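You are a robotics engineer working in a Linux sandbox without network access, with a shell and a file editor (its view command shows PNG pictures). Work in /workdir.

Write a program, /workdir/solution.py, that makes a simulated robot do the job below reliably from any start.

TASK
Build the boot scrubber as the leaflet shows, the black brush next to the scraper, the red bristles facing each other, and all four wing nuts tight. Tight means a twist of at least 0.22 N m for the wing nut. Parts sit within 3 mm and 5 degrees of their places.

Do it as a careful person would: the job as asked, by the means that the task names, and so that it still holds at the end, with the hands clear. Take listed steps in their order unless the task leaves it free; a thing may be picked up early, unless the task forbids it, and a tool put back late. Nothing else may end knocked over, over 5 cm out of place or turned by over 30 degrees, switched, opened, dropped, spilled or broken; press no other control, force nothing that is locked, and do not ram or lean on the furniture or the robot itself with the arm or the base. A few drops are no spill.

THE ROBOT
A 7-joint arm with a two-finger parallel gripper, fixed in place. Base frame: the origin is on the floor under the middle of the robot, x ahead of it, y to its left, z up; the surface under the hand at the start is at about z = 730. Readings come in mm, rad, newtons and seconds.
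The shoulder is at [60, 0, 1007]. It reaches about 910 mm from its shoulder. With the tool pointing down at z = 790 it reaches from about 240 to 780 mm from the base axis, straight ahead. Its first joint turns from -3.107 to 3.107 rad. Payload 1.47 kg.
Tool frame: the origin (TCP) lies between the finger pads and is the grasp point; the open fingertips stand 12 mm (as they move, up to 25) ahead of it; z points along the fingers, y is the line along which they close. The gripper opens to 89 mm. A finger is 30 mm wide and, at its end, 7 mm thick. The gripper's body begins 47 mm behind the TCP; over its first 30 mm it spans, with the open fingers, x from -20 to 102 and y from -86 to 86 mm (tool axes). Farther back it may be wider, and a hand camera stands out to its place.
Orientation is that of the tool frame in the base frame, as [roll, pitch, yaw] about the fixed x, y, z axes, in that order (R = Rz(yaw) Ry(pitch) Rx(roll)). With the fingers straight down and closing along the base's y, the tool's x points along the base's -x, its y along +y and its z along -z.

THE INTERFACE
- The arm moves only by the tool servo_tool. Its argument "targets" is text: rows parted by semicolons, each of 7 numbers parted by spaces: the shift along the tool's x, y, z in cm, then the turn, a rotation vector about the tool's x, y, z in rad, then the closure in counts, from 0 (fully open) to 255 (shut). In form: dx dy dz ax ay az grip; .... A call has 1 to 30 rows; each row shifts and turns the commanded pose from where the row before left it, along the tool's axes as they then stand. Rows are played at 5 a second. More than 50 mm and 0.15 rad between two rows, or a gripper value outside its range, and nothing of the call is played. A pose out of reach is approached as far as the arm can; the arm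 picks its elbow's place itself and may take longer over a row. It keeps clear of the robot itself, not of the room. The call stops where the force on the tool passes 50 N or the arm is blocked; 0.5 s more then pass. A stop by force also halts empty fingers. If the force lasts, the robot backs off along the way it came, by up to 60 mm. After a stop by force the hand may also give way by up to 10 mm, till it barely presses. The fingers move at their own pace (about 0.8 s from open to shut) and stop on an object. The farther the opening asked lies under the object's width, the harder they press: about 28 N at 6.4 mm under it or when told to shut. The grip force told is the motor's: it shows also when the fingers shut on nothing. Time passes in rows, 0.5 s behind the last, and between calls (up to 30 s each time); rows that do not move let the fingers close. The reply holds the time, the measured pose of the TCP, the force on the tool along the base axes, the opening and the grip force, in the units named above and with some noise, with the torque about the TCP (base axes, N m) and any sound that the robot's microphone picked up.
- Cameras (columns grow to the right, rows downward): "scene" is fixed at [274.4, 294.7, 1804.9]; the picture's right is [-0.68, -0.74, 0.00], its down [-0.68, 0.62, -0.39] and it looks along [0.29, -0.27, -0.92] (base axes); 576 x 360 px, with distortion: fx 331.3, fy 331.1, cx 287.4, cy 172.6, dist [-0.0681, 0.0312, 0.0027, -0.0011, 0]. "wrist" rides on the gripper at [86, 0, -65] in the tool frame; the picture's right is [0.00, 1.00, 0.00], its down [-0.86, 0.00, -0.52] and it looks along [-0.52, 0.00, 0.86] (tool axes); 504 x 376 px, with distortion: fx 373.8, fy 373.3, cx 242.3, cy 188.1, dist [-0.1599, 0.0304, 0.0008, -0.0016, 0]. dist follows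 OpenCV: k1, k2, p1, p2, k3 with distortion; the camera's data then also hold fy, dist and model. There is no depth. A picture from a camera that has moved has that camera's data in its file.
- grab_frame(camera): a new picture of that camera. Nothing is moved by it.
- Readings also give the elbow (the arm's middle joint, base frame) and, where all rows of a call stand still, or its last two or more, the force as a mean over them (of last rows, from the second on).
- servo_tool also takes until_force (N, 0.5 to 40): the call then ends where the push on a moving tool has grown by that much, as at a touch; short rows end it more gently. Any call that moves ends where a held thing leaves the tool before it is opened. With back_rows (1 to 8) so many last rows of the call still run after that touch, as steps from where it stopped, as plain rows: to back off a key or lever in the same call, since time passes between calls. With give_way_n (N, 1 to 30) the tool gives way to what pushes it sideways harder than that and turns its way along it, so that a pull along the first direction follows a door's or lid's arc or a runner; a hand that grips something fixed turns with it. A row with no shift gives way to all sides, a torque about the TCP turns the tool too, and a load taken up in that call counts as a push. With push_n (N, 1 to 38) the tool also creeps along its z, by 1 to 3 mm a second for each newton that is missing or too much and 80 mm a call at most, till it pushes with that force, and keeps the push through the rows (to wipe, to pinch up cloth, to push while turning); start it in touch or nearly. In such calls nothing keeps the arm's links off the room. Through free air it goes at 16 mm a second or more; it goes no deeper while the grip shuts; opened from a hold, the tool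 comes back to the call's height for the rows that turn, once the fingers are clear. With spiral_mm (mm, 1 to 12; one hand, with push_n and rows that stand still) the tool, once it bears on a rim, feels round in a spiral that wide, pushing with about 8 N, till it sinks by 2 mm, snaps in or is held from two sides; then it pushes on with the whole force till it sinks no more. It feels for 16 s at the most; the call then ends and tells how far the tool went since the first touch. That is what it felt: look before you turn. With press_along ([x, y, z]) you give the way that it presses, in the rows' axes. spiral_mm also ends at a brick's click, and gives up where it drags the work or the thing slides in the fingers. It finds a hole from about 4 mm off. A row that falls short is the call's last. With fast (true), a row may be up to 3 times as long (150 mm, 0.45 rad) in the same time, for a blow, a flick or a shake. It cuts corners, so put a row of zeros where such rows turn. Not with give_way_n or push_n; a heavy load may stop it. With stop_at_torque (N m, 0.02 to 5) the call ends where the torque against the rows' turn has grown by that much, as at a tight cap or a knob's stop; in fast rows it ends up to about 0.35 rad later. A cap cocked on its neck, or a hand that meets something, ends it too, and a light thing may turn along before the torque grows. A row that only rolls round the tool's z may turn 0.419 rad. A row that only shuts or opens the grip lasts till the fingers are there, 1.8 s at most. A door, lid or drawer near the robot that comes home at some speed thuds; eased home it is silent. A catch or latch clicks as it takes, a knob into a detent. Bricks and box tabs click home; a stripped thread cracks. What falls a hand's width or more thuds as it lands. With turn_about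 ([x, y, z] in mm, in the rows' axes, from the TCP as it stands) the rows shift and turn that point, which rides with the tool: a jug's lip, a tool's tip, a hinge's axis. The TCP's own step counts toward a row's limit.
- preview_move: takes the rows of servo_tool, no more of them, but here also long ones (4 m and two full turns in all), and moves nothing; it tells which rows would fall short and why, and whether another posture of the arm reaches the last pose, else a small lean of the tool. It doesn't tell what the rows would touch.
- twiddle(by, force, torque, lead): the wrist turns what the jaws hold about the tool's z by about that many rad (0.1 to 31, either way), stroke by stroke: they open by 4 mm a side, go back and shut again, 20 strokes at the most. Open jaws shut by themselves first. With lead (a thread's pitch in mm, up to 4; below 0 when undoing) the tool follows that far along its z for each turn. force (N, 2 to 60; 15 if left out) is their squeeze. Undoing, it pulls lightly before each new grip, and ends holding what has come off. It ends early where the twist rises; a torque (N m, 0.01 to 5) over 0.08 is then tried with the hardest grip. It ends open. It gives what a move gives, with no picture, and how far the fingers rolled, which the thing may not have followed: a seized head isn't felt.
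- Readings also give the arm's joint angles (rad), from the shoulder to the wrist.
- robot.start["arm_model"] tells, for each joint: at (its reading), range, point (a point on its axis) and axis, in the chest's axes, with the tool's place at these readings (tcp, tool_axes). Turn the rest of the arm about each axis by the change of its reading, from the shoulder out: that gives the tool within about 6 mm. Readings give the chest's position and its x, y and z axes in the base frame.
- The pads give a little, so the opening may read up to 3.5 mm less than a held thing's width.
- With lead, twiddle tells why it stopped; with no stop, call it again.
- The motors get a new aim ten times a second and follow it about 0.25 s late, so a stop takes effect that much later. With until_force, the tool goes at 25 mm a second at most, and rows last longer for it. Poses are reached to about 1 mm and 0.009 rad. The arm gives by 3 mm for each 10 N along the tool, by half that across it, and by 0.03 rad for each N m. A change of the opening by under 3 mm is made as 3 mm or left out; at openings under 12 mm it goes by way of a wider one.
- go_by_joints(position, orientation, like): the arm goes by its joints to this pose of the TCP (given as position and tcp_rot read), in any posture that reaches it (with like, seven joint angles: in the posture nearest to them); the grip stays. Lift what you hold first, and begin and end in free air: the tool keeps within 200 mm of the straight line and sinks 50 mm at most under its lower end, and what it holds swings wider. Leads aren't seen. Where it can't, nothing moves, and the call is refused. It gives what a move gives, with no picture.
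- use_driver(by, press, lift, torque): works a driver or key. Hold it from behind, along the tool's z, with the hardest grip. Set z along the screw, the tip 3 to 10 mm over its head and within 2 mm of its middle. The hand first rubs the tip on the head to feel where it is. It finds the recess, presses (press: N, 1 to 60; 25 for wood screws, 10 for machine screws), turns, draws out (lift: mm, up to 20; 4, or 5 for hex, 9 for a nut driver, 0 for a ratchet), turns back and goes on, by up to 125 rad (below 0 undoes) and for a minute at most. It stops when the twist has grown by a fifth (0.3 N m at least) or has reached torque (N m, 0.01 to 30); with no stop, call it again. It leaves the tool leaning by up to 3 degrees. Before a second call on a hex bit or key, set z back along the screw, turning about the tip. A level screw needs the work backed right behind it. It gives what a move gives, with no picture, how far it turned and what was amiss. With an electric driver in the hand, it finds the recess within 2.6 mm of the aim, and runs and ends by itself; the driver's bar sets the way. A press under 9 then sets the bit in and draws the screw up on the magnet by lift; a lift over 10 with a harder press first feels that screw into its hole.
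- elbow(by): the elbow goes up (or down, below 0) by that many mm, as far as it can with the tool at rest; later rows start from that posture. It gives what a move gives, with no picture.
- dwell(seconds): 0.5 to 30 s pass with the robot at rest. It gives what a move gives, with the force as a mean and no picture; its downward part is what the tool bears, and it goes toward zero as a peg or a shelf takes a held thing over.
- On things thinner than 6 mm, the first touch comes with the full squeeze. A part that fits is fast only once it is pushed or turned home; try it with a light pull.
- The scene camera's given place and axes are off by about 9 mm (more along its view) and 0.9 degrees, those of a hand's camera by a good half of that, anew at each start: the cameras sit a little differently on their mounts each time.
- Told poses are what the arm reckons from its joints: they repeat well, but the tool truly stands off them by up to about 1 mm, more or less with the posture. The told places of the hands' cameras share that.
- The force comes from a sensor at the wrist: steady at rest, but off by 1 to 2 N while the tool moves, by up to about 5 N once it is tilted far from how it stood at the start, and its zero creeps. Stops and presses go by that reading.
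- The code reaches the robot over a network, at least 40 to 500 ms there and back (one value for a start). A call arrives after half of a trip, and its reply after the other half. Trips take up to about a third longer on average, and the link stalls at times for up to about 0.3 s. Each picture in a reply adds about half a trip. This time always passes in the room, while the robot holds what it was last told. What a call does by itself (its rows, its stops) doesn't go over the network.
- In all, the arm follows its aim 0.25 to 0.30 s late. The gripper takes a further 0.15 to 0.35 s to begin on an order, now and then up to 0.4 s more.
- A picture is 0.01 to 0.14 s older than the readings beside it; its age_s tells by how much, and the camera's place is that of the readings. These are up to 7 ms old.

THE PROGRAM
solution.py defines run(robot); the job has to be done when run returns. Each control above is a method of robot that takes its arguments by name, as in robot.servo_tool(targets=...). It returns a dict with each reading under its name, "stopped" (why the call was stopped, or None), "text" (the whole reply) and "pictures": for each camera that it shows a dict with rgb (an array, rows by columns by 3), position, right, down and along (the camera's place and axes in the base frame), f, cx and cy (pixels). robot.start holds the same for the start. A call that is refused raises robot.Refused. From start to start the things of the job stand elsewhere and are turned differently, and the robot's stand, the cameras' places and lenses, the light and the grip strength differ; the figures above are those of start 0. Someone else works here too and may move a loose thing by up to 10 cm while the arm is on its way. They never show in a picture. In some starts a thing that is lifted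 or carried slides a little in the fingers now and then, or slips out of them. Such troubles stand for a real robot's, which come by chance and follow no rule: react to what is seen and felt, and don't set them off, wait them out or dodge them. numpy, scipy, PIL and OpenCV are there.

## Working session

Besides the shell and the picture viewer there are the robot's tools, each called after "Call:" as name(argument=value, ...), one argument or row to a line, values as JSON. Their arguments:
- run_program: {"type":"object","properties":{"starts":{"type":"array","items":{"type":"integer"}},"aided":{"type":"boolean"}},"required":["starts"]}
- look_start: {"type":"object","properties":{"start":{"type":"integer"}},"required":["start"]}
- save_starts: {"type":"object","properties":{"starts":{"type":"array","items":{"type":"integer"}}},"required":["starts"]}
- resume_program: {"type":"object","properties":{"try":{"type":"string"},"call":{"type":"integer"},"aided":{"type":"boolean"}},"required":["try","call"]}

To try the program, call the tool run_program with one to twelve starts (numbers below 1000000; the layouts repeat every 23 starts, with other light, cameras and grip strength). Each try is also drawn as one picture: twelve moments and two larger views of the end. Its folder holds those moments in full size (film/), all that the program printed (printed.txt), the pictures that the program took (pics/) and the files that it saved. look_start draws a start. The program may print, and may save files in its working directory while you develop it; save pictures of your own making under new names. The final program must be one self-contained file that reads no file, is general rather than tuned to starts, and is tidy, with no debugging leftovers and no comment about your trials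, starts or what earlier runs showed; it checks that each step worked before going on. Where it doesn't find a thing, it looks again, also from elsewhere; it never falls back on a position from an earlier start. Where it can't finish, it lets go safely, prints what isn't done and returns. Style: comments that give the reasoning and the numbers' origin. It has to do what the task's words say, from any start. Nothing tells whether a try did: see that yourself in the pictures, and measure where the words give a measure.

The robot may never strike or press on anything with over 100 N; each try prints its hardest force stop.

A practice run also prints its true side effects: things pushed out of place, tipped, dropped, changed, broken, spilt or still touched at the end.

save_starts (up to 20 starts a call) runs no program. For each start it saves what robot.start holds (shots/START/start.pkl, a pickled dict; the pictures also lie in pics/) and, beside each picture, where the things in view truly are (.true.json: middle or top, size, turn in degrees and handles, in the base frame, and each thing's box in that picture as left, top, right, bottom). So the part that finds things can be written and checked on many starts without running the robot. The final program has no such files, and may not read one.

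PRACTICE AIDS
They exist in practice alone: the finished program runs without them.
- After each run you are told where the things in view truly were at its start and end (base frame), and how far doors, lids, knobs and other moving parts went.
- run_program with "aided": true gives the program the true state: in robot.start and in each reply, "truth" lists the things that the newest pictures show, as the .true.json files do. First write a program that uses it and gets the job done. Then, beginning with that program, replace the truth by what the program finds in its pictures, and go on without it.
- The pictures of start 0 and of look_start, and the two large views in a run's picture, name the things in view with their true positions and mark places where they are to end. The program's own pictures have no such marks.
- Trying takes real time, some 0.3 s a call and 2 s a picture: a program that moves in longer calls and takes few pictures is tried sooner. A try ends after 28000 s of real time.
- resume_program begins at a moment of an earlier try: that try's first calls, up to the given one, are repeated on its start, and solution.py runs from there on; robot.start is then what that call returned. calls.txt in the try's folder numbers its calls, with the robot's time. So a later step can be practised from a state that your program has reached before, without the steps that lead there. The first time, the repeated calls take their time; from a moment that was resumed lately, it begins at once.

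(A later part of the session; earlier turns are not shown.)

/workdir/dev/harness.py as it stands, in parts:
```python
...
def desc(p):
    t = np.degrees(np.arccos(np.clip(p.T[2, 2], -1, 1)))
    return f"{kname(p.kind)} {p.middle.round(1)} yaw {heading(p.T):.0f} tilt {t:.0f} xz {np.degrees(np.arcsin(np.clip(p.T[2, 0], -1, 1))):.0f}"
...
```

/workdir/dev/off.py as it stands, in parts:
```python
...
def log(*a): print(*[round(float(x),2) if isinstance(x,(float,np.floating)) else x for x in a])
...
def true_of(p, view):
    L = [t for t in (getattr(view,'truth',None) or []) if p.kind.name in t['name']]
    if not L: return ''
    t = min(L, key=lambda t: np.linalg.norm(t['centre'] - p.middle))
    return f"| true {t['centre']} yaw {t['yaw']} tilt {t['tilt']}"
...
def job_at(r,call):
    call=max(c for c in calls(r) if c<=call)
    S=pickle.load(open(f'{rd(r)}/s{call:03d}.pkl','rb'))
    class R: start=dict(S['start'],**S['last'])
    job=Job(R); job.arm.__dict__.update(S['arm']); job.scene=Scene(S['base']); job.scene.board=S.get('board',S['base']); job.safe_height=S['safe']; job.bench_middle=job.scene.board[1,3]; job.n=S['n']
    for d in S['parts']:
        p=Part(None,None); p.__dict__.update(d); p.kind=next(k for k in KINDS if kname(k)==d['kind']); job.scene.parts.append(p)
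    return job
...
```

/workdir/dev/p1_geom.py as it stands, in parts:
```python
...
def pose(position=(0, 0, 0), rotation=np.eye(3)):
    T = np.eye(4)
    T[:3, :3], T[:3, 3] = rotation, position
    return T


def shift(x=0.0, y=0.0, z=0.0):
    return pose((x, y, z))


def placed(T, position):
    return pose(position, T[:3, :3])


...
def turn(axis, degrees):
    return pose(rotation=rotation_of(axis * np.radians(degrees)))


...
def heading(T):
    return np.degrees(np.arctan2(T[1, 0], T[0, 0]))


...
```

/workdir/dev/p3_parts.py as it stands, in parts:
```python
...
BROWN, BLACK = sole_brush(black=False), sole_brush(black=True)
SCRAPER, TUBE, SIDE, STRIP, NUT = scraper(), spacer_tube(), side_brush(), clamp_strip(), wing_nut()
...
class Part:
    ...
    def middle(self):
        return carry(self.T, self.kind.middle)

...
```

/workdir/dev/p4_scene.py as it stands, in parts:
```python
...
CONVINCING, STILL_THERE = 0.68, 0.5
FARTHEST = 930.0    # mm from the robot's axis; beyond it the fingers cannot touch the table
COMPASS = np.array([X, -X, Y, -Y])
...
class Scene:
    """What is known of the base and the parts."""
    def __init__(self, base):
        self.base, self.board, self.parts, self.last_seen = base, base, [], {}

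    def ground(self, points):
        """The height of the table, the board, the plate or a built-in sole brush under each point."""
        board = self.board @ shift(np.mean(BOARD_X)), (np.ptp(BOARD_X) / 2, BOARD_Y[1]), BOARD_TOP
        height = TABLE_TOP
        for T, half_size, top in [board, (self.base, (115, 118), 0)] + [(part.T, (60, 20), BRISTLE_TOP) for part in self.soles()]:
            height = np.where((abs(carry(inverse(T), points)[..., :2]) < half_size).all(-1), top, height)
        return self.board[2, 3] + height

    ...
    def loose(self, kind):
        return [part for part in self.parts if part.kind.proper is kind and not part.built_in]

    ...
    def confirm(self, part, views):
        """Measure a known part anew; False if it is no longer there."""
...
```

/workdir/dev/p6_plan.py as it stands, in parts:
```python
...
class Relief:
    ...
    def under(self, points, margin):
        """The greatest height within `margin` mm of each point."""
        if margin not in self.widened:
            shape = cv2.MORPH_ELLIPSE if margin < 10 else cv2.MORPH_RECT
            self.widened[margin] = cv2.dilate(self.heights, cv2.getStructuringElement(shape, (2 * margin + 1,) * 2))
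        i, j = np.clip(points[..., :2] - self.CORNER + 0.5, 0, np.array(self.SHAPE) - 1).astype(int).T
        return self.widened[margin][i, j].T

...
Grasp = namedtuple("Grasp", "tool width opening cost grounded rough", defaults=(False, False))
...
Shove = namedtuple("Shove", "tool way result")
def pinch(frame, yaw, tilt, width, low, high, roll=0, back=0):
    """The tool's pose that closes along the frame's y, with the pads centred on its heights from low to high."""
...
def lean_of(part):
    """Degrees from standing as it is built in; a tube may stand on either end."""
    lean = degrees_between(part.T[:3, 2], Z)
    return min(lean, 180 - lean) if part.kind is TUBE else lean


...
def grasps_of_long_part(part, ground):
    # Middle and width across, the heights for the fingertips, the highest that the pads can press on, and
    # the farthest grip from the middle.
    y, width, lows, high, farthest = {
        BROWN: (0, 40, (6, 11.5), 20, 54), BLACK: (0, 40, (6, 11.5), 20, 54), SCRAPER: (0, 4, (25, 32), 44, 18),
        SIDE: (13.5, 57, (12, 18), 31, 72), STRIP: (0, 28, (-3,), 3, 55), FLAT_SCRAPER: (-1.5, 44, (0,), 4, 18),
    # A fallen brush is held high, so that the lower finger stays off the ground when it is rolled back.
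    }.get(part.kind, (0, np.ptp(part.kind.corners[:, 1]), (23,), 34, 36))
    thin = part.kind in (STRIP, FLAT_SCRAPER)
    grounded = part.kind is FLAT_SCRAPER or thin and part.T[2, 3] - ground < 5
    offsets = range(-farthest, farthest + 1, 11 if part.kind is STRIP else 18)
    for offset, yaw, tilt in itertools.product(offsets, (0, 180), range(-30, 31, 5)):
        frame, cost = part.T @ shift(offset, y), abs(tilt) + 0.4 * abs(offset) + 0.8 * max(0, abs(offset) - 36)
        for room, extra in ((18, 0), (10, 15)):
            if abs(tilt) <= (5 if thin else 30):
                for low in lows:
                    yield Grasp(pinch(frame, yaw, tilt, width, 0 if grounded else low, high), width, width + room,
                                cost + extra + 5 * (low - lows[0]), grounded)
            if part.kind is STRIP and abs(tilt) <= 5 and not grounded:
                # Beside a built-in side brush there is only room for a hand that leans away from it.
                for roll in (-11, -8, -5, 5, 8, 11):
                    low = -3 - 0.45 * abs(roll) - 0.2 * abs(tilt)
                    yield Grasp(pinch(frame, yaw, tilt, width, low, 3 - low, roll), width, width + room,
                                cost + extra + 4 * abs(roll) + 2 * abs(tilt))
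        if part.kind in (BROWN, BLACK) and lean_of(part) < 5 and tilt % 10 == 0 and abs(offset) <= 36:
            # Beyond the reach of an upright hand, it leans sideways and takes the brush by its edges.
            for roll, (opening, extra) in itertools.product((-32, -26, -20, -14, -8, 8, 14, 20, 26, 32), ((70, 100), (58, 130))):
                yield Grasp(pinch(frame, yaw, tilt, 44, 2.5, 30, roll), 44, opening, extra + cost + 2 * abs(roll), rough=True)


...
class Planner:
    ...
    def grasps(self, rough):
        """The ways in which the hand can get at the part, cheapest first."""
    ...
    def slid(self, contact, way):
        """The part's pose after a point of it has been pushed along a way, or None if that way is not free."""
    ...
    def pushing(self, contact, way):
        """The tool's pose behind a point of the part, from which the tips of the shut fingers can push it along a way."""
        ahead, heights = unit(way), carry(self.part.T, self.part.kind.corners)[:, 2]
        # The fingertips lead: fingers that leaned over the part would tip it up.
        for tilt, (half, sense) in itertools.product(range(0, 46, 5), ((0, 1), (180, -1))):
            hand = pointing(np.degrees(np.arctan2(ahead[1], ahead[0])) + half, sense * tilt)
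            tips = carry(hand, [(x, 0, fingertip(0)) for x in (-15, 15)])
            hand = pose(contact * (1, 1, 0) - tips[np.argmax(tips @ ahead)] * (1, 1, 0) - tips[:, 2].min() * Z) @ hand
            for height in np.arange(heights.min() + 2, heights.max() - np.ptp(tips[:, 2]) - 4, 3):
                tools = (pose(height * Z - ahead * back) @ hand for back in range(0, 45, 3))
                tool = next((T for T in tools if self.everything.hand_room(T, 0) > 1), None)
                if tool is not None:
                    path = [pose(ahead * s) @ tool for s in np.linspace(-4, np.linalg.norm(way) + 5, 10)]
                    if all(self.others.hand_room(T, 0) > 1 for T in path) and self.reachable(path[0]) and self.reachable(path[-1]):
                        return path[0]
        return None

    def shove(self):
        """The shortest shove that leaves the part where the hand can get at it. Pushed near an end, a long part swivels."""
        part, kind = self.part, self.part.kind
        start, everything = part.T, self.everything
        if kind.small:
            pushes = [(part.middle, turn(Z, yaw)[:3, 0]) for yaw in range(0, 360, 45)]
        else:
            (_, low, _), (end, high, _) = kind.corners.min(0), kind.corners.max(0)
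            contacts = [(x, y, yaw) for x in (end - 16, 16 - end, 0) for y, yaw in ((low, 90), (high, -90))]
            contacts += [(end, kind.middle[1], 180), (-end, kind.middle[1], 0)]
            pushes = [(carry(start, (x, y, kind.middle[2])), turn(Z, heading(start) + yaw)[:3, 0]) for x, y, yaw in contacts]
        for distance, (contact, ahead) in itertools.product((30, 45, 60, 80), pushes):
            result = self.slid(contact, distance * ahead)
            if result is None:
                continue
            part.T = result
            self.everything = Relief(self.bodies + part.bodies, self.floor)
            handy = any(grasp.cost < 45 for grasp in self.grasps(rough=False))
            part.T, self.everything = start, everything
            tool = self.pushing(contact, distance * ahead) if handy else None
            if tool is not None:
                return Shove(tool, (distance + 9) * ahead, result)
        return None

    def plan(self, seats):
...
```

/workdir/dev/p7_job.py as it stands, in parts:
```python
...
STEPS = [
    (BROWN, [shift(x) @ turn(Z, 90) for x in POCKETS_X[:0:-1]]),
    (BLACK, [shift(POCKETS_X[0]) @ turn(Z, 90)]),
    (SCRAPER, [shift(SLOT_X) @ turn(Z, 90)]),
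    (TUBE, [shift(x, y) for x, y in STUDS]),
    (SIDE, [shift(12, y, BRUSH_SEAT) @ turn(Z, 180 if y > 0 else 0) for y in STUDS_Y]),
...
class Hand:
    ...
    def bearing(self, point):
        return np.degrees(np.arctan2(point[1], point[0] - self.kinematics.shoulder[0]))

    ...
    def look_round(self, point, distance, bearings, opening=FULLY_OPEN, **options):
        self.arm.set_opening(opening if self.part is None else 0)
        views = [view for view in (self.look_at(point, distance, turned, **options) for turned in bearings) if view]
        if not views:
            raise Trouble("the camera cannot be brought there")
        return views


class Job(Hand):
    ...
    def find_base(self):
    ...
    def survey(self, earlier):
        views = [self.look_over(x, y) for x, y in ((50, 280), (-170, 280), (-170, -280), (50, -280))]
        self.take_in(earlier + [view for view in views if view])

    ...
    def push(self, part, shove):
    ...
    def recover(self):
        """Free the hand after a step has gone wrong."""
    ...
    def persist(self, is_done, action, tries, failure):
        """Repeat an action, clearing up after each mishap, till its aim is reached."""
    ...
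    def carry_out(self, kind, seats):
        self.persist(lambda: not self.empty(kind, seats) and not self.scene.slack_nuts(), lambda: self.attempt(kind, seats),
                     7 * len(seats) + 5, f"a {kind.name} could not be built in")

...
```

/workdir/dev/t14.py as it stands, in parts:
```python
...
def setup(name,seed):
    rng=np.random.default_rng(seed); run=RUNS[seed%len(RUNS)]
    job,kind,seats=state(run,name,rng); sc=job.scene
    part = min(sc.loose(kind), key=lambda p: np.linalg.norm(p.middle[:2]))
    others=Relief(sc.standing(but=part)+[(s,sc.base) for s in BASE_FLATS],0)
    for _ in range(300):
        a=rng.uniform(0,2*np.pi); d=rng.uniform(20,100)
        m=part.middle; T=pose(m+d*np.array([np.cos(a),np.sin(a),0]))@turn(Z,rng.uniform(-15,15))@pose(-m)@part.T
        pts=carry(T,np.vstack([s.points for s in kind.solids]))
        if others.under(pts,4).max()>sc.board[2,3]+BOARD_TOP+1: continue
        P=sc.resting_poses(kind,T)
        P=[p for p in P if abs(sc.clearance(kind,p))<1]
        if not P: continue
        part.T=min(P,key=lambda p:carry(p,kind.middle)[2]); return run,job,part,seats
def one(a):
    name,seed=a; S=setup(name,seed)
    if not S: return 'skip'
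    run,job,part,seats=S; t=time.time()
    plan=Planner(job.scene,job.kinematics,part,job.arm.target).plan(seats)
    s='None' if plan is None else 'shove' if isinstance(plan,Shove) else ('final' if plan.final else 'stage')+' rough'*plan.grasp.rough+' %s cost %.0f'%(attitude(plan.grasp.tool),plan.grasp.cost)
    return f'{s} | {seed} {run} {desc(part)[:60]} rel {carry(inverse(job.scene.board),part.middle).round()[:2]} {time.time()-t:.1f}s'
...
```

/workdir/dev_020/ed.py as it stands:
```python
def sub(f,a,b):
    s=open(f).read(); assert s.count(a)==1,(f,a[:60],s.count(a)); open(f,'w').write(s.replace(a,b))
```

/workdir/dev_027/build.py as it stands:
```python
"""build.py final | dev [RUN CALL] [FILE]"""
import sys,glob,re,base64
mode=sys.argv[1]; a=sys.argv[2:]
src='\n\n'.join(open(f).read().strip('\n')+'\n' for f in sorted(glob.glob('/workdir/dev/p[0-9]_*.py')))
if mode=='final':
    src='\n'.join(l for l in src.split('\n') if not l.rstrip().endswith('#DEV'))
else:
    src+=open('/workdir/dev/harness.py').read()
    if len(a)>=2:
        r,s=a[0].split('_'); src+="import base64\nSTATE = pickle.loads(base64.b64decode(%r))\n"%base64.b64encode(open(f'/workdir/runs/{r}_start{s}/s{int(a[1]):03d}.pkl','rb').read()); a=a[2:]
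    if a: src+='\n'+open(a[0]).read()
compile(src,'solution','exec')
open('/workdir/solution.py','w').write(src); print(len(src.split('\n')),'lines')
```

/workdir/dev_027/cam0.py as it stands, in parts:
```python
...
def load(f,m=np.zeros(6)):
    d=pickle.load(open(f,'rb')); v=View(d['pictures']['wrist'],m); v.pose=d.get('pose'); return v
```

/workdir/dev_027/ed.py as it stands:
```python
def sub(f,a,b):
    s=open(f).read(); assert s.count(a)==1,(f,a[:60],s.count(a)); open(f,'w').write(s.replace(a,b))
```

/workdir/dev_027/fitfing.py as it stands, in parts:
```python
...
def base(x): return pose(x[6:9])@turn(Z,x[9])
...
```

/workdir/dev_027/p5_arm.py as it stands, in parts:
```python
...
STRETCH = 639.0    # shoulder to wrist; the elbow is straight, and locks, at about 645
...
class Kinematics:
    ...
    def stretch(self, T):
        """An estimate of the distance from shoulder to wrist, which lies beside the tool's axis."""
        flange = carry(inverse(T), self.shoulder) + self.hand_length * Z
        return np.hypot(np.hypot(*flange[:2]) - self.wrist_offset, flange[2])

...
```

```bash
cd /workdir/dev; cat > e1.py <<'E'
from ed import sub
sub('p6_plan.py', '''    for offset, yaw, tilt in itertools.product(offsets, (0, 180), range(-30, 31, 5)):
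        frame, cost = part.T @ shift(offset, y), abs(tilt) + 0.4 * abs(offset) + 0.8 * max(0, abs(offset) - 36)
        for room, extra in ((18, 0), (10, 15)):
            if abs(tilt) <= (5 if thin else 30):
                for low in lows:
                    yield Grasp(pinch(frame, yaw, tilt, width, 0 if grounded else low, high), width, width + room,
                                cost + extra + 5 * (low - lows[0]), grounded)
            if part.kind is STRIP and abs(tilt) <= 5 and not grounded:
''', '''    steepest = 5 if thin else 50 if part.kind in (BROWN, BLACK, SIDE) else 30    # each 10 degrees add 35 mm to the reach
    for offset, yaw, tilt in itertools.product(offsets, (0, 180), range(-steepest, steepest + 1, 5)):
        frame = part.T @ shift(offset, y)
        cost = abs(tilt) + 2 * max(0, abs(tilt) - 30) + 0.4 * abs(offset) + 0.8 * max(0, abs(offset) - 36)
        for room, extra in ((18, 0), (10, 15)):
            for low in lows:
                yield Grasp(pinch(frame, yaw, tilt, width, 0 if grounded else low, high), width, width + room,
                            cost + extra + 5 * (low - lows[0]), grounded)
            if part.kind is STRIP and not grounded:
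''')
sub('p6_plan.py', '''        if part.kind in (BROWN, BLACK) and lean_of(part) < 5 and tilt % 10 == 0 and abs(offset) <= 36:
''', '''        if part.kind in (BROWN, BLACK) and lean_of(part) < 5 and tilt % 10 == 0 and abs(tilt) <= 40 and abs(offset) <= 36:
''')
sub('p6_plan.py', '''        for distance, (contact, ahead) in itertools.product((30, 45, 60, 80), pushes):
''', '''        best, least = None, np.inf
        for distance, (contact, ahead) in itertools.product((30, 45, 60, 80), pushes):
''')
sub('p6_plan.py', '''            handy = any(grasp.cost < 45 for grasp in self.grasps(rough=False))
            part.T, self.everything = start, everything
            tool = self.pushing(contact, distance * ahead) if handy else None
            if tool is not None:
                return Shove(tool, (distance + 9) * ahead, result)
        return None
''', '''            cost = min((grasp.cost for grasp in self.grasps(rough=False)), default=np.inf)
            part.T, self.everything = start, everything
            tool = self.pushing(contact, distance * ahead) if cost < least else None
            if tool is not None:
                best, least = Shove(tool, (distance + 9) * ahead, result), cost
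            if least < 45:    # an easy grasp
                break
        return best
''')
sub('p4_scene.py', 'FARTHEST = 930.0    # mm from the robot\'s axis; beyond it the fingers cannot touch the table', 'FARTHEST = 970.0    # mm from the robot\'s axis; what lies beyond cannot be touched even at its near end')
E
python3 e1.py; sed -i 's/d=rng.uniform(20,100)/d=rng.uniform(20,80)/' t14.py; (time python3 t14.py black 96 v) 2>&1 | cut -c1-150 | grep -v "stage rough"
```

```text
None | 4 030_188 black sole brush [ 824.7 -425.7  757.8] yaw 104 tilt 15 xz 4 rel [ 153. -318.] 23.9s
None | 5 030_189 black sole brush [ 813.5 -403.   760. ] yaw 62 tilt 0 xz 0 v rel [ 139. -343.] 16.9s
stage yaw -91 tilt 45 roll 0 cost 111 | 6 030_190 black sole brush [ 737.2 -403.4  760. ] yaw 89 tilt 0 xz 0 v rel [  66. -343.] 0.7s
None | 9 030_193 black sole brush [ 826.  -373.8  750.2] yaw 56 tilt 0 xz -0  rel [ 152. -366.] 1.1s
None | 10 030_194 black sole brush [ 821.5 -358.7  757.4] yaw 74 tilt 16 xz -4 rel [ 149. -299.] 19.5s
None | 11 030_196 black sole brush [ 847.  -307.8  749.4] yaw 95 tilt 0 xz -0  rel [ 174. -248.] 9.8s
stage yaw 21 tilt 31 roll -4 cost 74 | 12 030_184 black sole brush [ 821.2 -251.3  759.8] yaw 24 tilt 10 xz -9 rel [ 146. -240.] 0.6s
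None | 13 030_185 black sole brush [ 827.  -414.   757.3] yaw 99 tilt 17 xz 3  rel [ 153. -354.] 21.3s
None | 17 030_189 black sole brush [ 807.  -363.1  760. ] yaw 63 tilt 0 xz 0 v rel [ 132. -303.] 18.8s
stage yaw -36 tilt 30 roll 4 cost 59 | 19 030_191 black sole brush [ 857.3 -213.   755.4] yaw 141 tilt 6 xz 5  rel [ 183. -253.] 0.6s
shove | 20 030_192 black sole brush [ 822.8 -134.9  758.2] yaw 77 tilt 17 xz -4 rel [ 149. -278.] 13.5s
None | 21 030_193 black sole brush [ 811.4 -402.   750.2] yaw 59 tilt 0 xz -0  rel [ 137. -394.] 0.9s
None | 27 030_187 black sole brush [ 766.9 -445.3  760.7] yaw 79 tilt 0 xz -0  rel [  92. -337.] 1.2s
None | 28 030_188 black sole brush [ 820.9 -466.6  758.4] yaw 97 tilt 21 xz 3  rel [ 149. -359.] 20.0s
None | 29 030_189 black sole brush [ 838.2 -323.   756.3] yaw 62 tilt 9 xz -4  rel [ 164. -263.] 16.5s
stage yaw 142 tilt -24 roll -5 cost 44 | 31 030_191 black sole brush [ 841.2 -240.9  756.6] yaw 139 tilt 8 xz 6  rel [ 167. -281.] 0.7s
None | 34 030_194 black sole brush [ 862.6 -348.   748.2] yaw 56 tilt 0 xz 0 v rel [ 190. -288.] 16.9s
None | 35 030_196 black sole brush [ 836.9 -352.4  755.9] yaw 77 tilt 12 xz -3 rel [ 163. -293.] 19.2s
shove | 36 030_184 black sole brush [ 822.1 -248.5  759.6] yaw 44 tilt 10 xz -7 rel [ 147. -238.] 20.7s
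stage yaw -77 tilt 50 roll 0 cost 126 | 40 030_188 black sole brush [ 769.5 -469.1  760.4] yaw 103 tilt 0 xz -0 rel [  97. -361.] 0.7s
None | 41 030_189 black sole brush [ 853.7 -357.4  755.4] yaw 51 tilt 7 xz -4  rel [ 179. -298.] 15.9s
stage yaw -76 tilt 50 roll 0 cost 154 | 42 030_190 black sole brush [ 783.5 -439.6  760. ] yaw 104 tilt 0 xz 0  rel [ 112. -380.] 0.8s
None | 46 030_194 black sole brush [ 810.7 -363.6  759.2] yaw 57 tilt 0 xz 0 v rel [ 138. -304.] 16.6s
stage yaw -93 tilt 30 roll 0 cost 66 | 49 030_185 black sole brush [ 743.7 -318.3  760.4] yaw 87 tilt 0 xz -0  rel [  69. -259.] 0.6s
None | 51 030_187 black sole brush [ 815.4 -422.2  760.7] yaw 83 tilt 0 xz -0  rel [ 141. -314.] 0.9s
None | 53 030_189 black sole brush [ 853.3 -334.2  755.2] yaw 57 tilt 7 xz -4  rel [ 179. -275.] 13.9s
stage yaw -48 tilt 46 roll 5 cost 104 | 55 030_191 black sole brush [ 857.1 -290.   755.1] yaw 126 tilt 7 xz 4  rel [ 183. -330.] 0.4s
shove | 56 030_192 black sole brush [ 828.6 -202.5  756.8] yaw 102 tilt 15 xz 3 rel [ 155. -346.] 9.1s
stage yaw -75 tilt 35 roll 0 cost 59 | 61 030_185 black sole brush [ 768.2 -405.   760.4] yaw 105 tilt 0 xz -0 rel [  94. -345.] 0.8s
None | 64 030_188 black sole brush [ 825.5 -425.8  757.6] yaw 77 tilt 16 xz -3 rel [ 153. -318.] 15.2s
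None | 65 030_189 black sole brush [ 839.2 -323.6  756.4] yaw 58 tilt 9 xz -5  rel [ 165. -264.] 17.3s
None | 66 030_190 black sole brush [ 831.2 -422.2  749. ] yaw 80 tilt 0 xz 0 v rel [ 160. -362.] 3.0s
None | 70 030_194 black sole brush [ 853.2 -363.8  754.1] yaw 62 tilt 6 xz -6  rel [ 181. -304.] 14.4s
stage yaw -157 tilt -35 roll 0 cost 59 | 72 030_184 black sole brush [ 814.3 -305.7  760.6] yaw 23 tilt 0 xz -0  rel [ 139. -295.] 0.8s
shove | 74 030_186 black sole brush [ 819.6 -291.7  759.5] yaw 95 tilt 29 xz 3  rel [ 146. -332.] 26.7s
None | 76 030_188 black sole brush [ 804.7 -482.2  760.4] yaw 96 tilt 0 xz -0  rel [ 132. -374.] 16.9s
None | 77 030_189 black sole brush [ 802.2 -390.3  760. ] yaw 54 tilt 0 xz 0 v rel [ 128. -331.] 16.8s
stage yaw 149 tilt -24 roll -4 cost 44 | 79 030_191 black sole brush [ 842.7 -238.9  756.6] yaw 147 tilt 7 xz 6  rel [ 168. -279.] 0.6s
None | 80 030_192 black sole brush [ 830.  -202.7  749.2] yaw 74 tilt 0 xz -0  rel [ 156. -346.] 1.1s
None | 82 030_194 black sole brush [ 861.6 -350.9  748.2] yaw 55 tilt 0 xz 0 v rel [ 189. -291.] 14.3s
None | 85 030_185 black sole brush [ 826.4 -347.2  756.7] yaw 89 tilt 26 xz -1 rel [ 152. -287.] 19.1s
None | 93 030_193 black sole brush [ 852.8 -351.5  756.5] yaw 52 tilt 7 xz -4  rel [ 179. -343.] 13.8s
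None | 94 030_194 black sole brush [ 828.5 -338.6  756.7] yaw 57 tilt 10 xz -6 rel [ 156. -279.] 16.2s

real	4m34.094s
user	8m28.611s
sys	0m1.444s
```

```bash
cd /workdir/dev; cat > e1.py <<'E'
from ed import sub
sub('p6_plan.py', '''        # The fingertips lead: fingers that leaned over the part would tip it up.
        for tilt, (half, sense) in itertools.product(range(0, 46, 5), ((0, 1), (180, -1))):
''', '''        # The fingertips lead: fingers that leaned over the part would tip it up. But from 45 degrees on they bear
        # down on a sole brush enough to keep it upright, and so can rake it in from afar.
        tilts = [*range(0, 46, 5)] + [-45, -55, -65] * (self.part.kind in (BROWN, BLACK))
        for tilt, (half, sense) in itertools.product(tilts, ((0, 1), (180, -1))):
''')
sub('p6_plan.py', '''            hand = pose(contact * (1, 1, 0) - tips[np.argmax(tips @ ahead)] * (1, 1, 0) - tips[:, 2].min() * Z) @ hand
            for height in np.arange(heights.min() + 2, heights.max() - np.ptp(tips[:, 2]) - 4, 3):
''', '''            leading, lowest = tips[np.argmax(tips @ ahead)], tips[:, 2].min()
            hand = pose((contact - leading) * (1, 1, 0) - lowest * Z) @ hand
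            for height in np.arange(heights.min() + 2, heights.max() - (leading[2] - lowest) - 4, 3):
''')
sub('p6_plan.py', '''                if tool is not None:
                    path =''', '''                if tool is not None and self.kinematics.stretch(tool) < STRETCH:
                    path =''')
sub('p6_plan.py', '''            if result is None:
                continue
            part.T = result
            self.everything = Relief(self.bodies + part.bodies, self.floor)
            cost = min((grasp.cost for grasp in self.grasps(rough=False)), default=np.inf)
            part.T, self.everything = start, everything
            tool = self.pushing(contact, distance * ahead) if cost < least else None
            if tool is not None:
                best, least''', '''            tool = None if result is None else self.pushing(contact, distance * ahead)
            if tool is None:
                continue
            part.T = result
            self.everything = Relief(self.bodies + part.bodies, self.floor)
            cost = min((grasp.cost for grasp in self.grasps(rough=False) or self.grasps(rough=True)), default=np.inf)
            part.T, self.everything = start, everything
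            if cost < least:
                best, least''')
E
python3 e1.py; sed -i "s/'shove' if isinstance(plan,Shove) else/'shove %s way %s'%(attitude(plan.tool),plan.way.round()) if isinstance(plan,Shove) else/" t14.py; (time python3 t14.py black 60 v) 2>&1 | cut -c1-190 | grep -v "^stage"
```

```text
Counter({'stage rough': 23, 'None': 13, 'final': 9, 'stage': 8, 'shove': 7})
None | 4 030_188 black sole brush [ 824.7 -425.7  757.8] yaw 104 tilt 15 xz 4 rel [ 153. -318.] 19.6s
None | 5 030_189 black sole brush [ 813.5 -403.   760. ] yaw 62 tilt 0 xz 0 v rel [ 139. -343.] 13.6s
None | 9 030_193 black sole brush [ 826.  -373.8  750.2] yaw 56 tilt 0 xz -0  rel [ 152. -366.] 0.9s
shove yaw 164 tilt -45 roll 0 way [-66.  19.   0.] | 10 030_194 black sole brush [ 821.5 -358.7  757.4] yaw 74 tilt 16 xz -4 rel [ 149. -299.] 15.9s
None | 11 030_196 black sole brush [ 847.  -307.8  749.4] yaw 95 tilt 0 xz -0  rel [ 174. -248.] 9.6s
None | 13 030_185 black sole brush [ 827.  -414.   757.3] yaw 99 tilt 17 xz 3  rel [ 153. -354.] 17.8s
shove yaw -27 tilt 55 roll 0 way [-62.  31.   0.] | 17 030_189 black sole brush [ 807.  -363.1  760. ] yaw 63 tilt 0 xz 0 v rel [ 132. -303.] 13.6s
shove yaw -13 tilt 45 roll 0 way [-38.   9.   0.] | 20 030_192 black sole brush [ 822.8 -134.9  758.2] yaw 77 tilt 17 xz -4 rel [ 149. -278.] 4.1s
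None | 21 030_193 black sole brush [ 811.4 -402.   750.2] yaw 59 tilt 0 xz -0  rel [ 137. -394.] 0.9s
None | 27 030_187 black sole brush [ 766.9 -445.3  760.7] yaw 79 tilt 0 xz -0  rel [  92. -337.] 1.1s
None | 28 030_188 black sole brush [ 820.9 -466.6  758.4] yaw 97 tilt 21 xz 3  rel [ 149. -359.] 19.4s
shove yaw -28 tilt 55 roll 0 way [-79.  41.   0.] | 29 030_189 black sole brush [ 838.2 -323.   756.3] yaw 62 tilt 9 xz -4  rel [ 164. -263.] 23.3s
None | 34 030_194 black sole brush [ 862.6 -348.   748.2] yaw 56 tilt 0 xz 0 v rel [ 190. -288.] 13.4s
None | 35 030_196 black sole brush [ 836.9 -352.4  755.9] yaw 77 tilt 12 xz -3 rel [ 163. -293.] 22.1s
shove yaw 134 tilt -45 roll 0 way [-37.  39.   0.] | 36 030_184 black sole brush [ 822.1 -248.5  759.6] yaw 44 tilt 10 xz -7 rel [ 147. -238.] 10.0s
None | 41 030_189 black sole brush [ 853.7 -357.4  755.4] yaw 51 tilt 7 xz -4  rel [ 179. -298.] 19.2s
shove yaw -33 tilt 55 roll 0 way [-58.  38.   0.] | 46 030_194 black sole brush [ 810.7 -363.6  759.2] yaw 57 tilt 0 xz 0 v rel [ 138. -304.] 11.8s
None | 51 030_187 black sole brush [ 815.4 -422.2  760.7] yaw 83 tilt 0 xz -0  rel [ 141. -314.] 0.9s
None | 53 030_189 black sole brush [ 853.3 -334.2  755.2] yaw 57 tilt 7 xz -4  rel [ 179. -275.] 21.3s
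shove yaw -168 tilt -45 roll 0 way [-38.  -8.   0.] | 56 030_192 black sole brush [ 828.6 -202.5  756.8] yaw 102 tilt 15 xz 3 rel [ 155. -346.] 4.5s

real	2m30.295s
user	4m46.353s
sys	0m0.679s
```

```bash
cd /workdir/dev; cat > t3.py <<'E'
from off import *
for s in (184,185,186,187,188,189,190,191,192,193,194,196):
    m,b,B=pickle.load(open(f'/workdir/runs/030_start{s}/calibration.pkl','rb')); print(s,B[:3,3].round(1),np.degrees(B[2,:2]).round(3),round(heading(B),2))
import t14
run,job,part,seats=t14.setup('black',27)
P=Planner(job.scene,job.kinematics,part,job.arm.target)
print(job.scene.ground(part.middle), P.others.under(part.middle[None],0), P.slid(part.middle,np.array([-30,0,0.])))
E
python3 t3.py
```

```text
184 [675.  -10.8 748.6] [ 0.07 -0.04] -0.03
185 [675.3 -59.4 748.4] [ 0.03 -0.02] -0.15
186 [673.5  40.1 748.3] [-0.   -0.03] -0.01
187 [ 674.3 -108.6  748.7] [ 0.02 -0.15] 0.05
188 [ 671.9 -108.1  748.4] [ 0. -0.] 0.06
189 [673.8 -60.  748. ] [ 0.01 -0.05] 0.14
190 [671.  -60.1 748. ] [-0.02 -0.05] 0.04
191 [674.6  40.6 748.1] [ 0.01 -0.05] -0.02
192 [673.2 143.1 748.2] [-0.02 -0.06] 0.1
193 [674.3  -8.  749.2] [ 0.08 -0.05] -0.05
194 [673.2 -59.6 747.2] [-0.01  0.06] -0.1
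196 [673.1 -60.1 748.4] [-0.01  0.  ] 0.09
741.7353199334427 [742.65] None
```

```bash
cd /workdir/dev; cat > e1.py <<'E'
from ed import sub
sub('p4_scene.py', '''        self.base, self.board, self.parts, self.last_seen = base, base, [], {}
''', '''        self.base, self.board = base, placed(turn(Z, heading(base)), base[:3, 3])
        self.parts, self.last_seen = [], {}
''')
sub('off.py', "job.scene.board=S.get('board',S['base']);", "job.scene.board=Scene(S.get('board',S['base'])).board;")
E
python3 e1.py; cat > x5.py <<'E'
def _s(self):
    self.persist(lambda: self.scene, lambda: self.survey(self.find_base()), 3, "the base was not found")
    self.carry_out(*STEPS[0])
    part = self.scene.loose(BLACK)[0]
    def forced(distance, sign, tilts):
        views = self.look_round(part.middle, 245, ((heading(part.T) - self.bearing(part.middle)) % 180 - 90, 60))
        ok = self.scene.confirm(part, views); log('before', ok, desc(part), true_of(part, views[-1]))
        if not distance: return
        P = Planner(self.scene, self.kinematics, part, self.arm.target)
        ahead = turn(Z, heading(part.T) + 90)[:3, 0]; ahead *= sign * np.sign(ahead @ part.middle)
        contact = part.middle - 20 * ahead
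        tool = P.pushing(contact, distance * ahead)
        if tool is None: return log('no pushing')
        self.push(part, Shove(tool, (distance + 9) * ahead, pose(distance * ahead) @ part.T))
    r = np.hypot(*part.middle[:2])
    try:
        forced(float(np.clip(898 - r, 10, 45)), 1, None)
    except Trouble as e: log('TEST TROUBLE', e); self.recover()
    self.carry_out(*STEPS[1])
Job.build = _s
E
python3 build.py dev x5.py; (time python3 t14.py black 60 v) 2>&1 | cut -c1-190 | grep -v "^stage"
```

```text
2275 lines
Counter({'stage rough': 24, 'None': 12, 'final': 9, 'stage': 8, 'shove': 7})
None | 4 030_188 black sole brush [ 824.7 -425.7  757.8] yaw 104 tilt 15 xz 4 rel [ 153. -318.] 20.0s
None | 5 030_189 black sole brush [ 813.5 -403.   760. ] yaw 62 tilt 0 xz 0 v rel [ 139. -343.] 13.8s
None | 9 030_193 black sole brush [ 826.  -373.8  750.2] yaw 56 tilt 0 xz -0  rel [ 152. -366.] 1.0s
shove yaw 164 tilt -45 roll 0 way [-66.  19.   0.] | 10 030_194 black sole brush [ 821.5 -358.7  757.4] yaw 74 tilt 16 xz -4 rel [ 149. -299.] 18.7s
None | 11 030_196 black sole brush [ 847.  -307.8  749.4] yaw 95 tilt 0 xz -0  rel [ 174. -248.] 10.7s
None | 13 030_185 black sole brush [ 827.  -414.   757.3] yaw 99 tilt 17 xz 3  rel [ 153. -354.] 20.4s
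shove yaw -27 tilt 55 roll 0 way [-62.  31.   0.] | 17 030_189 black sole brush [ 807.  -363.1  760. ] yaw 63 tilt 0 xz 0 v rel [ 132. -303.] 14.5s
shove yaw -13 tilt 45 roll 0 way [-38.   9.   0.] | 20 030_192 black sole brush [ 822.8 -134.9  758.2] yaw 77 tilt 17 xz -4 rel [ 149. -278.] 4.5s
None | 21 030_193 black sole brush [ 811.4 -402.   750.2] yaw 59 tilt 0 xz -0  rel [ 137. -394.] 1.0s
None | 28 030_188 black sole brush [ 820.9 -466.6  758.4] yaw 97 tilt 21 xz 3  rel [ 149. -359.] 22.4s
shove yaw -28 tilt 55 roll 0 way [-79.  41.   0.] | 29 030_189 black sole brush [ 838.2 -323.   756.3] yaw 62 tilt 9 xz -4  rel [ 164. -263.] 25.4s
None | 34 030_194 black sole brush [ 862.6 -348.   748.2] yaw 56 tilt 0 xz 0 v rel [ 190. -288.] 12.8s
None | 35 030_196 black sole brush [ 836.9 -352.4  755.9] yaw 77 tilt 12 xz -3 rel [ 163. -293.] 22.4s
shove yaw 134 tilt -45 roll 0 way [-37.  39.   0.] | 36 030_184 black sole brush [ 822.1 -248.5  759.6] yaw 44 tilt 10 xz -7 rel [ 147. -238.] 10.2s
None | 41 030_189 black sole brush [ 853.7 -357.4  755.4] yaw 51 tilt 7 xz -4  rel [ 179. -298.] 20.5s
shove yaw -33 tilt 55 roll 0 way [-58.  38.   0.] | 46 030_194 black sole brush [ 810.7 -363.6  759.2] yaw 57 tilt 0 xz 0 v rel [ 138. -304.] 12.7s
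None | 51 030_187 black sole brush [ 815.4 -422.2  760.7] yaw 83 tilt 0 xz -0  rel [ 141. -314.] 12.0s
None | 53 030_189 black sole brush [ 853.3 -334.2  755.2] yaw 57 tilt 7 xz -4  rel [ 179. -275.] 20.7s
shove yaw -168 tilt -45 roll 0 way [-38.  -8.   0.] | 56 030_192 black sole brush [ 828.6 -202.5  756.8] yaw 102 tilt 15 xz 3 rel [ 155. -346.] 4.3s

real	2m40.435s
user	5m11.804s
sys	0m0.812s
```

Call:
run_program(
  starts=[208,210,217,212],
  aided=true,
)

```text
start 208: the program ran to its end; ended at 457 s after 157 calls; force stops 0; side effects: none; picture: runs/031_start208/film.png
truly, at the start (base frame, mm): black sole brush middle [778.0, -359.0, 760.0], turned -90.0 degrees; brown sole brush middle [706.0, -359.0, 760.0], turned -90.0 degrees; brown sole brush middle [634.0, -359.0, 760.0], turned -90.0 degrees; mud scraper middle [573.0, -359.0, 766.0], turned -90.0 degrees; side brush middle [698.0, 287.0, 758.0], turned -90.0 degrees; clamp strip middle [698.0, 113.0, 751.0], turned -90.0 degrees; side brush middle [726.0, 205.0, 758.0], turned -90.0 degrees; clamp strip middle [698.0, -231.0, 751.0], turned -90.0 degrees; spacer tube middle [592.0, 359.0, 739.0], turned -7.0 degrees; spacer tube middle [459.0, 306.0, 739.0], turned -80.0 degrees; spacer tube middle [576.0, 223.0, 759.0], turned -116.0 degrees; spacer tube middle [465.0, 173.0, 748.0], turned -105.0 degrees; wing nut middle [477.0, -111.0, 738.0], turned -40.0 degrees; wing nut middle [445.0, -269.0, 738.0], turned -138.0 degrees; wing nut middle [453.0, -341.0, 738.0], turned 82.0 degrees; wing nut middle [500.0, -421.0, 749.0], turned -41.0 degrees
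truly, at the end (base frame, mm): black sole brush middle [826.0, -358.0, 756.0], turned -90.0 degrees; brown sole brush middle [747.0, -59.0, 767.0], turned -90.0 degrees; brown sole brush middle [685.0, -59.0, 767.0], turned -90.0 degrees; mud scraper middle [573.0, -359.0, 766.0], turned -90.0 degrees; side brush middle [698.0, 287.0, 758.0], turned -90.0 degrees; clamp strip middle [698.0, 113.0, 751.0], turned -90.0 degrees; side brush middle [726.0, 205.0, 758.0], turned -90.0 degrees; clamp strip middle [698.0, -231.0, 751.0], turned -90.0 degrees; spacer tube middle [592.0, 359.0, 739.0], turned -7.0 degrees; spacer tube middle [459.0, 306.0, 739.0], turned -80.0 degrees; spacer tube middle [576.0, 223.0, 759.0], turned -116.0 degrees; spacer tube middle [465.0, 173.0, 748.0], turned -105.0 degrees; wing nut middle [477.0, -111.0, 738.0], turned -40.0 degrees; wing nut middle [445.0, -269.0, 738.0], turned -138.0 degrees; wing nut middle [453.0, -341.0, 738.0], turned 82.0 degrees; wing nut middle [502.0, -423.0, 749.0], turned -41.0 degrees
Not finished: a black sole brush could not be built in. Not built in: 1 x black sole brush, 1 x scraper, 4 x spacer tube, 2 x side brush, 2 x clamp strip, 4 x wing nut.

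start 210: the program ran to its end; ended at 246 s after 102 calls; force stops 0; side effects: none; picture: runs/031_start210/film.png
truly, at the start (base frame, mm): black sole brush middle [778.0, -409.0, 760.0], turned -90.0 degrees; brown sole brush middle [706.0, -409.0, 760.0], turned -90.0 degrees; brown sole brush middle [634.0, -409.0, 760.0], turned -90.0 degrees; mud scraper middle [573.0, -409.0, 766.0], turned -90.0 degrees; side brush middle [698.0, 237.0, 758.0], turned -90.0 degrees; clamp strip middle [698.0, 63.0, 751.0], turned -90.0 degrees; side brush middle [698.0, 145.0, 758.0], turned -90.0 degrees; clamp strip middle [698.0, -281.0, 751.0], turned -90.0 degrees; spacer tube middle [499.0, 268.0, 759.0], turned 24.0 degrees; spacer tube middle [465.0, 236.0, 739.0], turned -97.0 degrees; spacer tube middle [444.0, 124.0, 748.0], turned 2.0 degrees; spacer tube middle [435.0, -45.0, 748.0], turned -12.0 degrees; wing nut middle [456.0, -370.0, 738.0], turned 111.0 degrees; wing nut middle [538.0, -385.0, 749.0], turned 65.0 degrees; wing nut middle [425.0, -422.0, 738.0], turned -27.0 degrees; wing nut middle [518.0, -468.0, 751.0], turned -90.0 degrees
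truly, at the end (base frame, mm): black sole brush middle [623.0, -109.0, 767.0], turned 90.0 degrees; brown sole brush middle [748.0, -109.0, 767.0], turned -90.0 degrees; brown sole brush middle [686.0, -109.0, 767.0], turned -90.0 degrees; mud scraper middle [573.0, -409.0, 766.0], turned -90.0 degrees; side brush middle [698.0, 237.0, 758.0], turned -90.0 degrees; clamp strip middle [698.0, 63.0, 751.0], turned -90.0 degrees; side brush middle [698.0, 145.0, 758.0], turned -90.0 degrees; clamp strip middle [698.0, -281.0, 751.0], turned -90.0 degrees; spacer tube middle [499.0, 268.0, 759.0], turned 24.0 degrees; spacer tube middle [465.0, 236.0, 739.0], turned -97.0 degrees; spacer tube middle [444.0, 124.0, 748.0], turned 2.0 degrees; spacer tube middle [435.0, -45.0, 748.0], turned -12.0 degrees; wing nut middle [456.0, -370.0, 738.0], turned 111.0 degrees; wing nut middle [539.0, -383.0, 749.0], turned 65.0 degrees; wing nut middle [425.0, -422.0, 738.0], turned -27.0 degrees; wing nut middle [518.0, -468.0, 751.0], turned -90.0 degrees
The boot scrubber is built, and its four wing nuts are tight.

start 217: the program ran to its end; ended at 394 s after 147 calls; force stops 0; side effects: none; picture: runs/031_start217/film.png
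truly, at the start (base frame, mm): black sole brush middle [790.0, -349.0, 760.0], turned 64.0 degrees; brown sole brush middle [706.0, -359.0, 760.0], turned -90.0 degrees; brown sole brush middle [634.0, -359.0, 760.0], turned -90.0 degrees; mud scraper middle [573.0, -359.0, 766.0], turned -90.0 degrees; side brush middle [718.0, 304.0, 758.0], turned 90.0 degrees; clamp strip middle [698.0, 113.0, 751.0], turned -90.0 degrees; side brush middle [698.0, 196.0, 758.0], turned -90.0 degrees; clamp strip middle [698.0, -231.0, 751.0], turned -90.0 degrees; spacer tube middle [503.0, 284.0, 759.0], turned 157.0 degrees; spacer tube middle [550.0, 249.0, 759.0], turned 173.0 degrees; spacer tube middle [457.0, -23.0, 748.0], turned 108.0 degrees; spacer tube middle [429.0, 181.0, 748.0], turned 152.0 degrees; wing nut middle [508.0, -166.0, 749.0], turned 17.0 degrees; wing nut middle [449.0, -267.0, 738.0], turned 115.0 degrees; wing nut middle [509.0, -322.0, 749.0], turned -140.0 degrees; wing nut middle [430.0, -387.0, 738.0], turned 5.0 degrees
truly, at the end (base frame, mm): black sole brush middle [852.0, -366.0, 749.0], turned 90.0 degrees; brown sole brush middle [748.0, -58.0, 767.0], turned -90.0 degrees; brown sole brush middle [686.0, -58.0, 767.0], turned -90.0 degrees; mud scraper middle [573.0, -359.0, 766.0], turned -90.0 degrees; side brush middle [718.0, 304.0, 758.0], turned 90.0 degrees; clamp strip middle [698.0, 113.0, 751.0], turned -90.0 degrees; side brush middle [698.0, 196.0, 758.0], turned -90.0 degrees; clamp strip middle [698.0, -231.0, 751.0], turned -90.0 degrees; spacer tube middle [503.0, 284.0, 759.0], turned 157.0 degrees; spacer tube middle [550.0, 249.0, 759.0], turned 173.0 degrees; spacer tube middle [457.0, -23.0, 748.0], turned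 108.0 degrees; spacer tube middle [429.0, 181.0, 748.0], turned 152.0 degrees; wing nut middle [510.0, -165.0, 749.0], turned 17.0 degrees; wing nut middle [449.0, -267.0, 738.0], turned 115.0 degrees; wing nut middle [511.0, -321.0, 749.0], turned -140.0 degrees; wing nut middle [430.0, -387.0, 738.0], turned 5.0 degrees
Not finished: a black sole brush could not be built in. Not built in: 1 x black sole brush, 1 x scraper, 4 x spacer tube, 2 x side brush, 2 x clamp strip, 4 x wing nut.

start 212: the program ran to its end; ended at 355 s after 119 calls; force stops 0; side effects: none; picture: runs/031_start212/film.png
truly, at the start (base frame, mm): black sole brush middle [789.0, -338.0, 760.0], turned -118.0 degrees; brown sole brush middle [706.0, -359.0, 760.0], turned -90.0 degrees; brown sole brush middle [634.0, -359.0, 760.0], turned -90.0 degrees; mud scraper middle [573.0, -359.0, 766.0], turned -90.0 degrees; side brush middle [698.0, 288.0, 758.0], turned -90.0 degrees; clamp strip middle [698.0, 113.0, 751.0], turned -90.0 degrees; side brush middle [698.0, 196.0, 758.0], turned -90.0 degrees; clamp strip middle [698.0, -231.0, 751.0], turned -90.0 degrees; spacer tube middle [578.0, 257.0, 759.0], turned 92.0 degrees; spacer tube middle [533.0, 240.0, 759.0], turned -90.0 degrees; spacer tube middle [434.0, 104.0, 748.0], turned 15.0 degrees; spacer tube middle [498.0, 7.0, 759.0], turned -155.0 degrees; wing nut middle [522.0, -134.0, 749.0], turned -180.0 degrees; wing nut middle [474.0, -234.0, 737.0], turned -117.0 degrees; wing nut middle [528.0, -376.0, 749.0], turned -121.0 degrees; wing nut middle [442.0, -401.0, 738.0], turned -67.0 degrees
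truly, at the end (base frame, mm): black sole brush middle [835.0, -353.0, 754.0], turned -90.0 degrees; brown sole brush middle [748.0, -58.0, 767.0], turned -90.0 degrees; brown sole brush middle [686.0, -59.0, 767.0], turned -90.0 degrees; mud scraper middle [573.0, -359.0, 766.0], turned -90.0 degrees; side brush middle [698.0, 288.0, 758.0], turned -90.0 degrees; clamp strip middle [698.0, 113.0, 751.0], turned -90.0 degrees; side brush middle [698.0, 196.0, 758.0], turned -90.0 degrees; clamp strip middle [698.0, -231.0, 751.0], turned -90.0 degrees; spacer tube middle [578.0, 257.0, 759.0], turned 92.0 degrees; spacer tube middle [533.0, 240.0, 759.0], turned -90.0 degrees; spacer tube middle [434.0, 104.0, 748.0], turned 15.0 degrees; spacer tube middle [498.0, 7.0, 759.0], turned -155.0 degrees; wing nut middle [525.0, -134.0, 749.0], turned -180.0 degrees; wing nut middle [474.0, -234.0, 737.0], turned -117.0 degrees; wing nut middle [529.0, -374.0, 749.0], turned -121.0 degrees; wing nut middle [442.0, -401.0, 738.0], turned -67.0 degrees
Not finished: a black sole brush could not be built in. Not built in: 1 x black sole brush, 1 x scraper, 4 x spacer tube, 2 x side brush, 2 x clamp strip, 4 x wing nut.
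```

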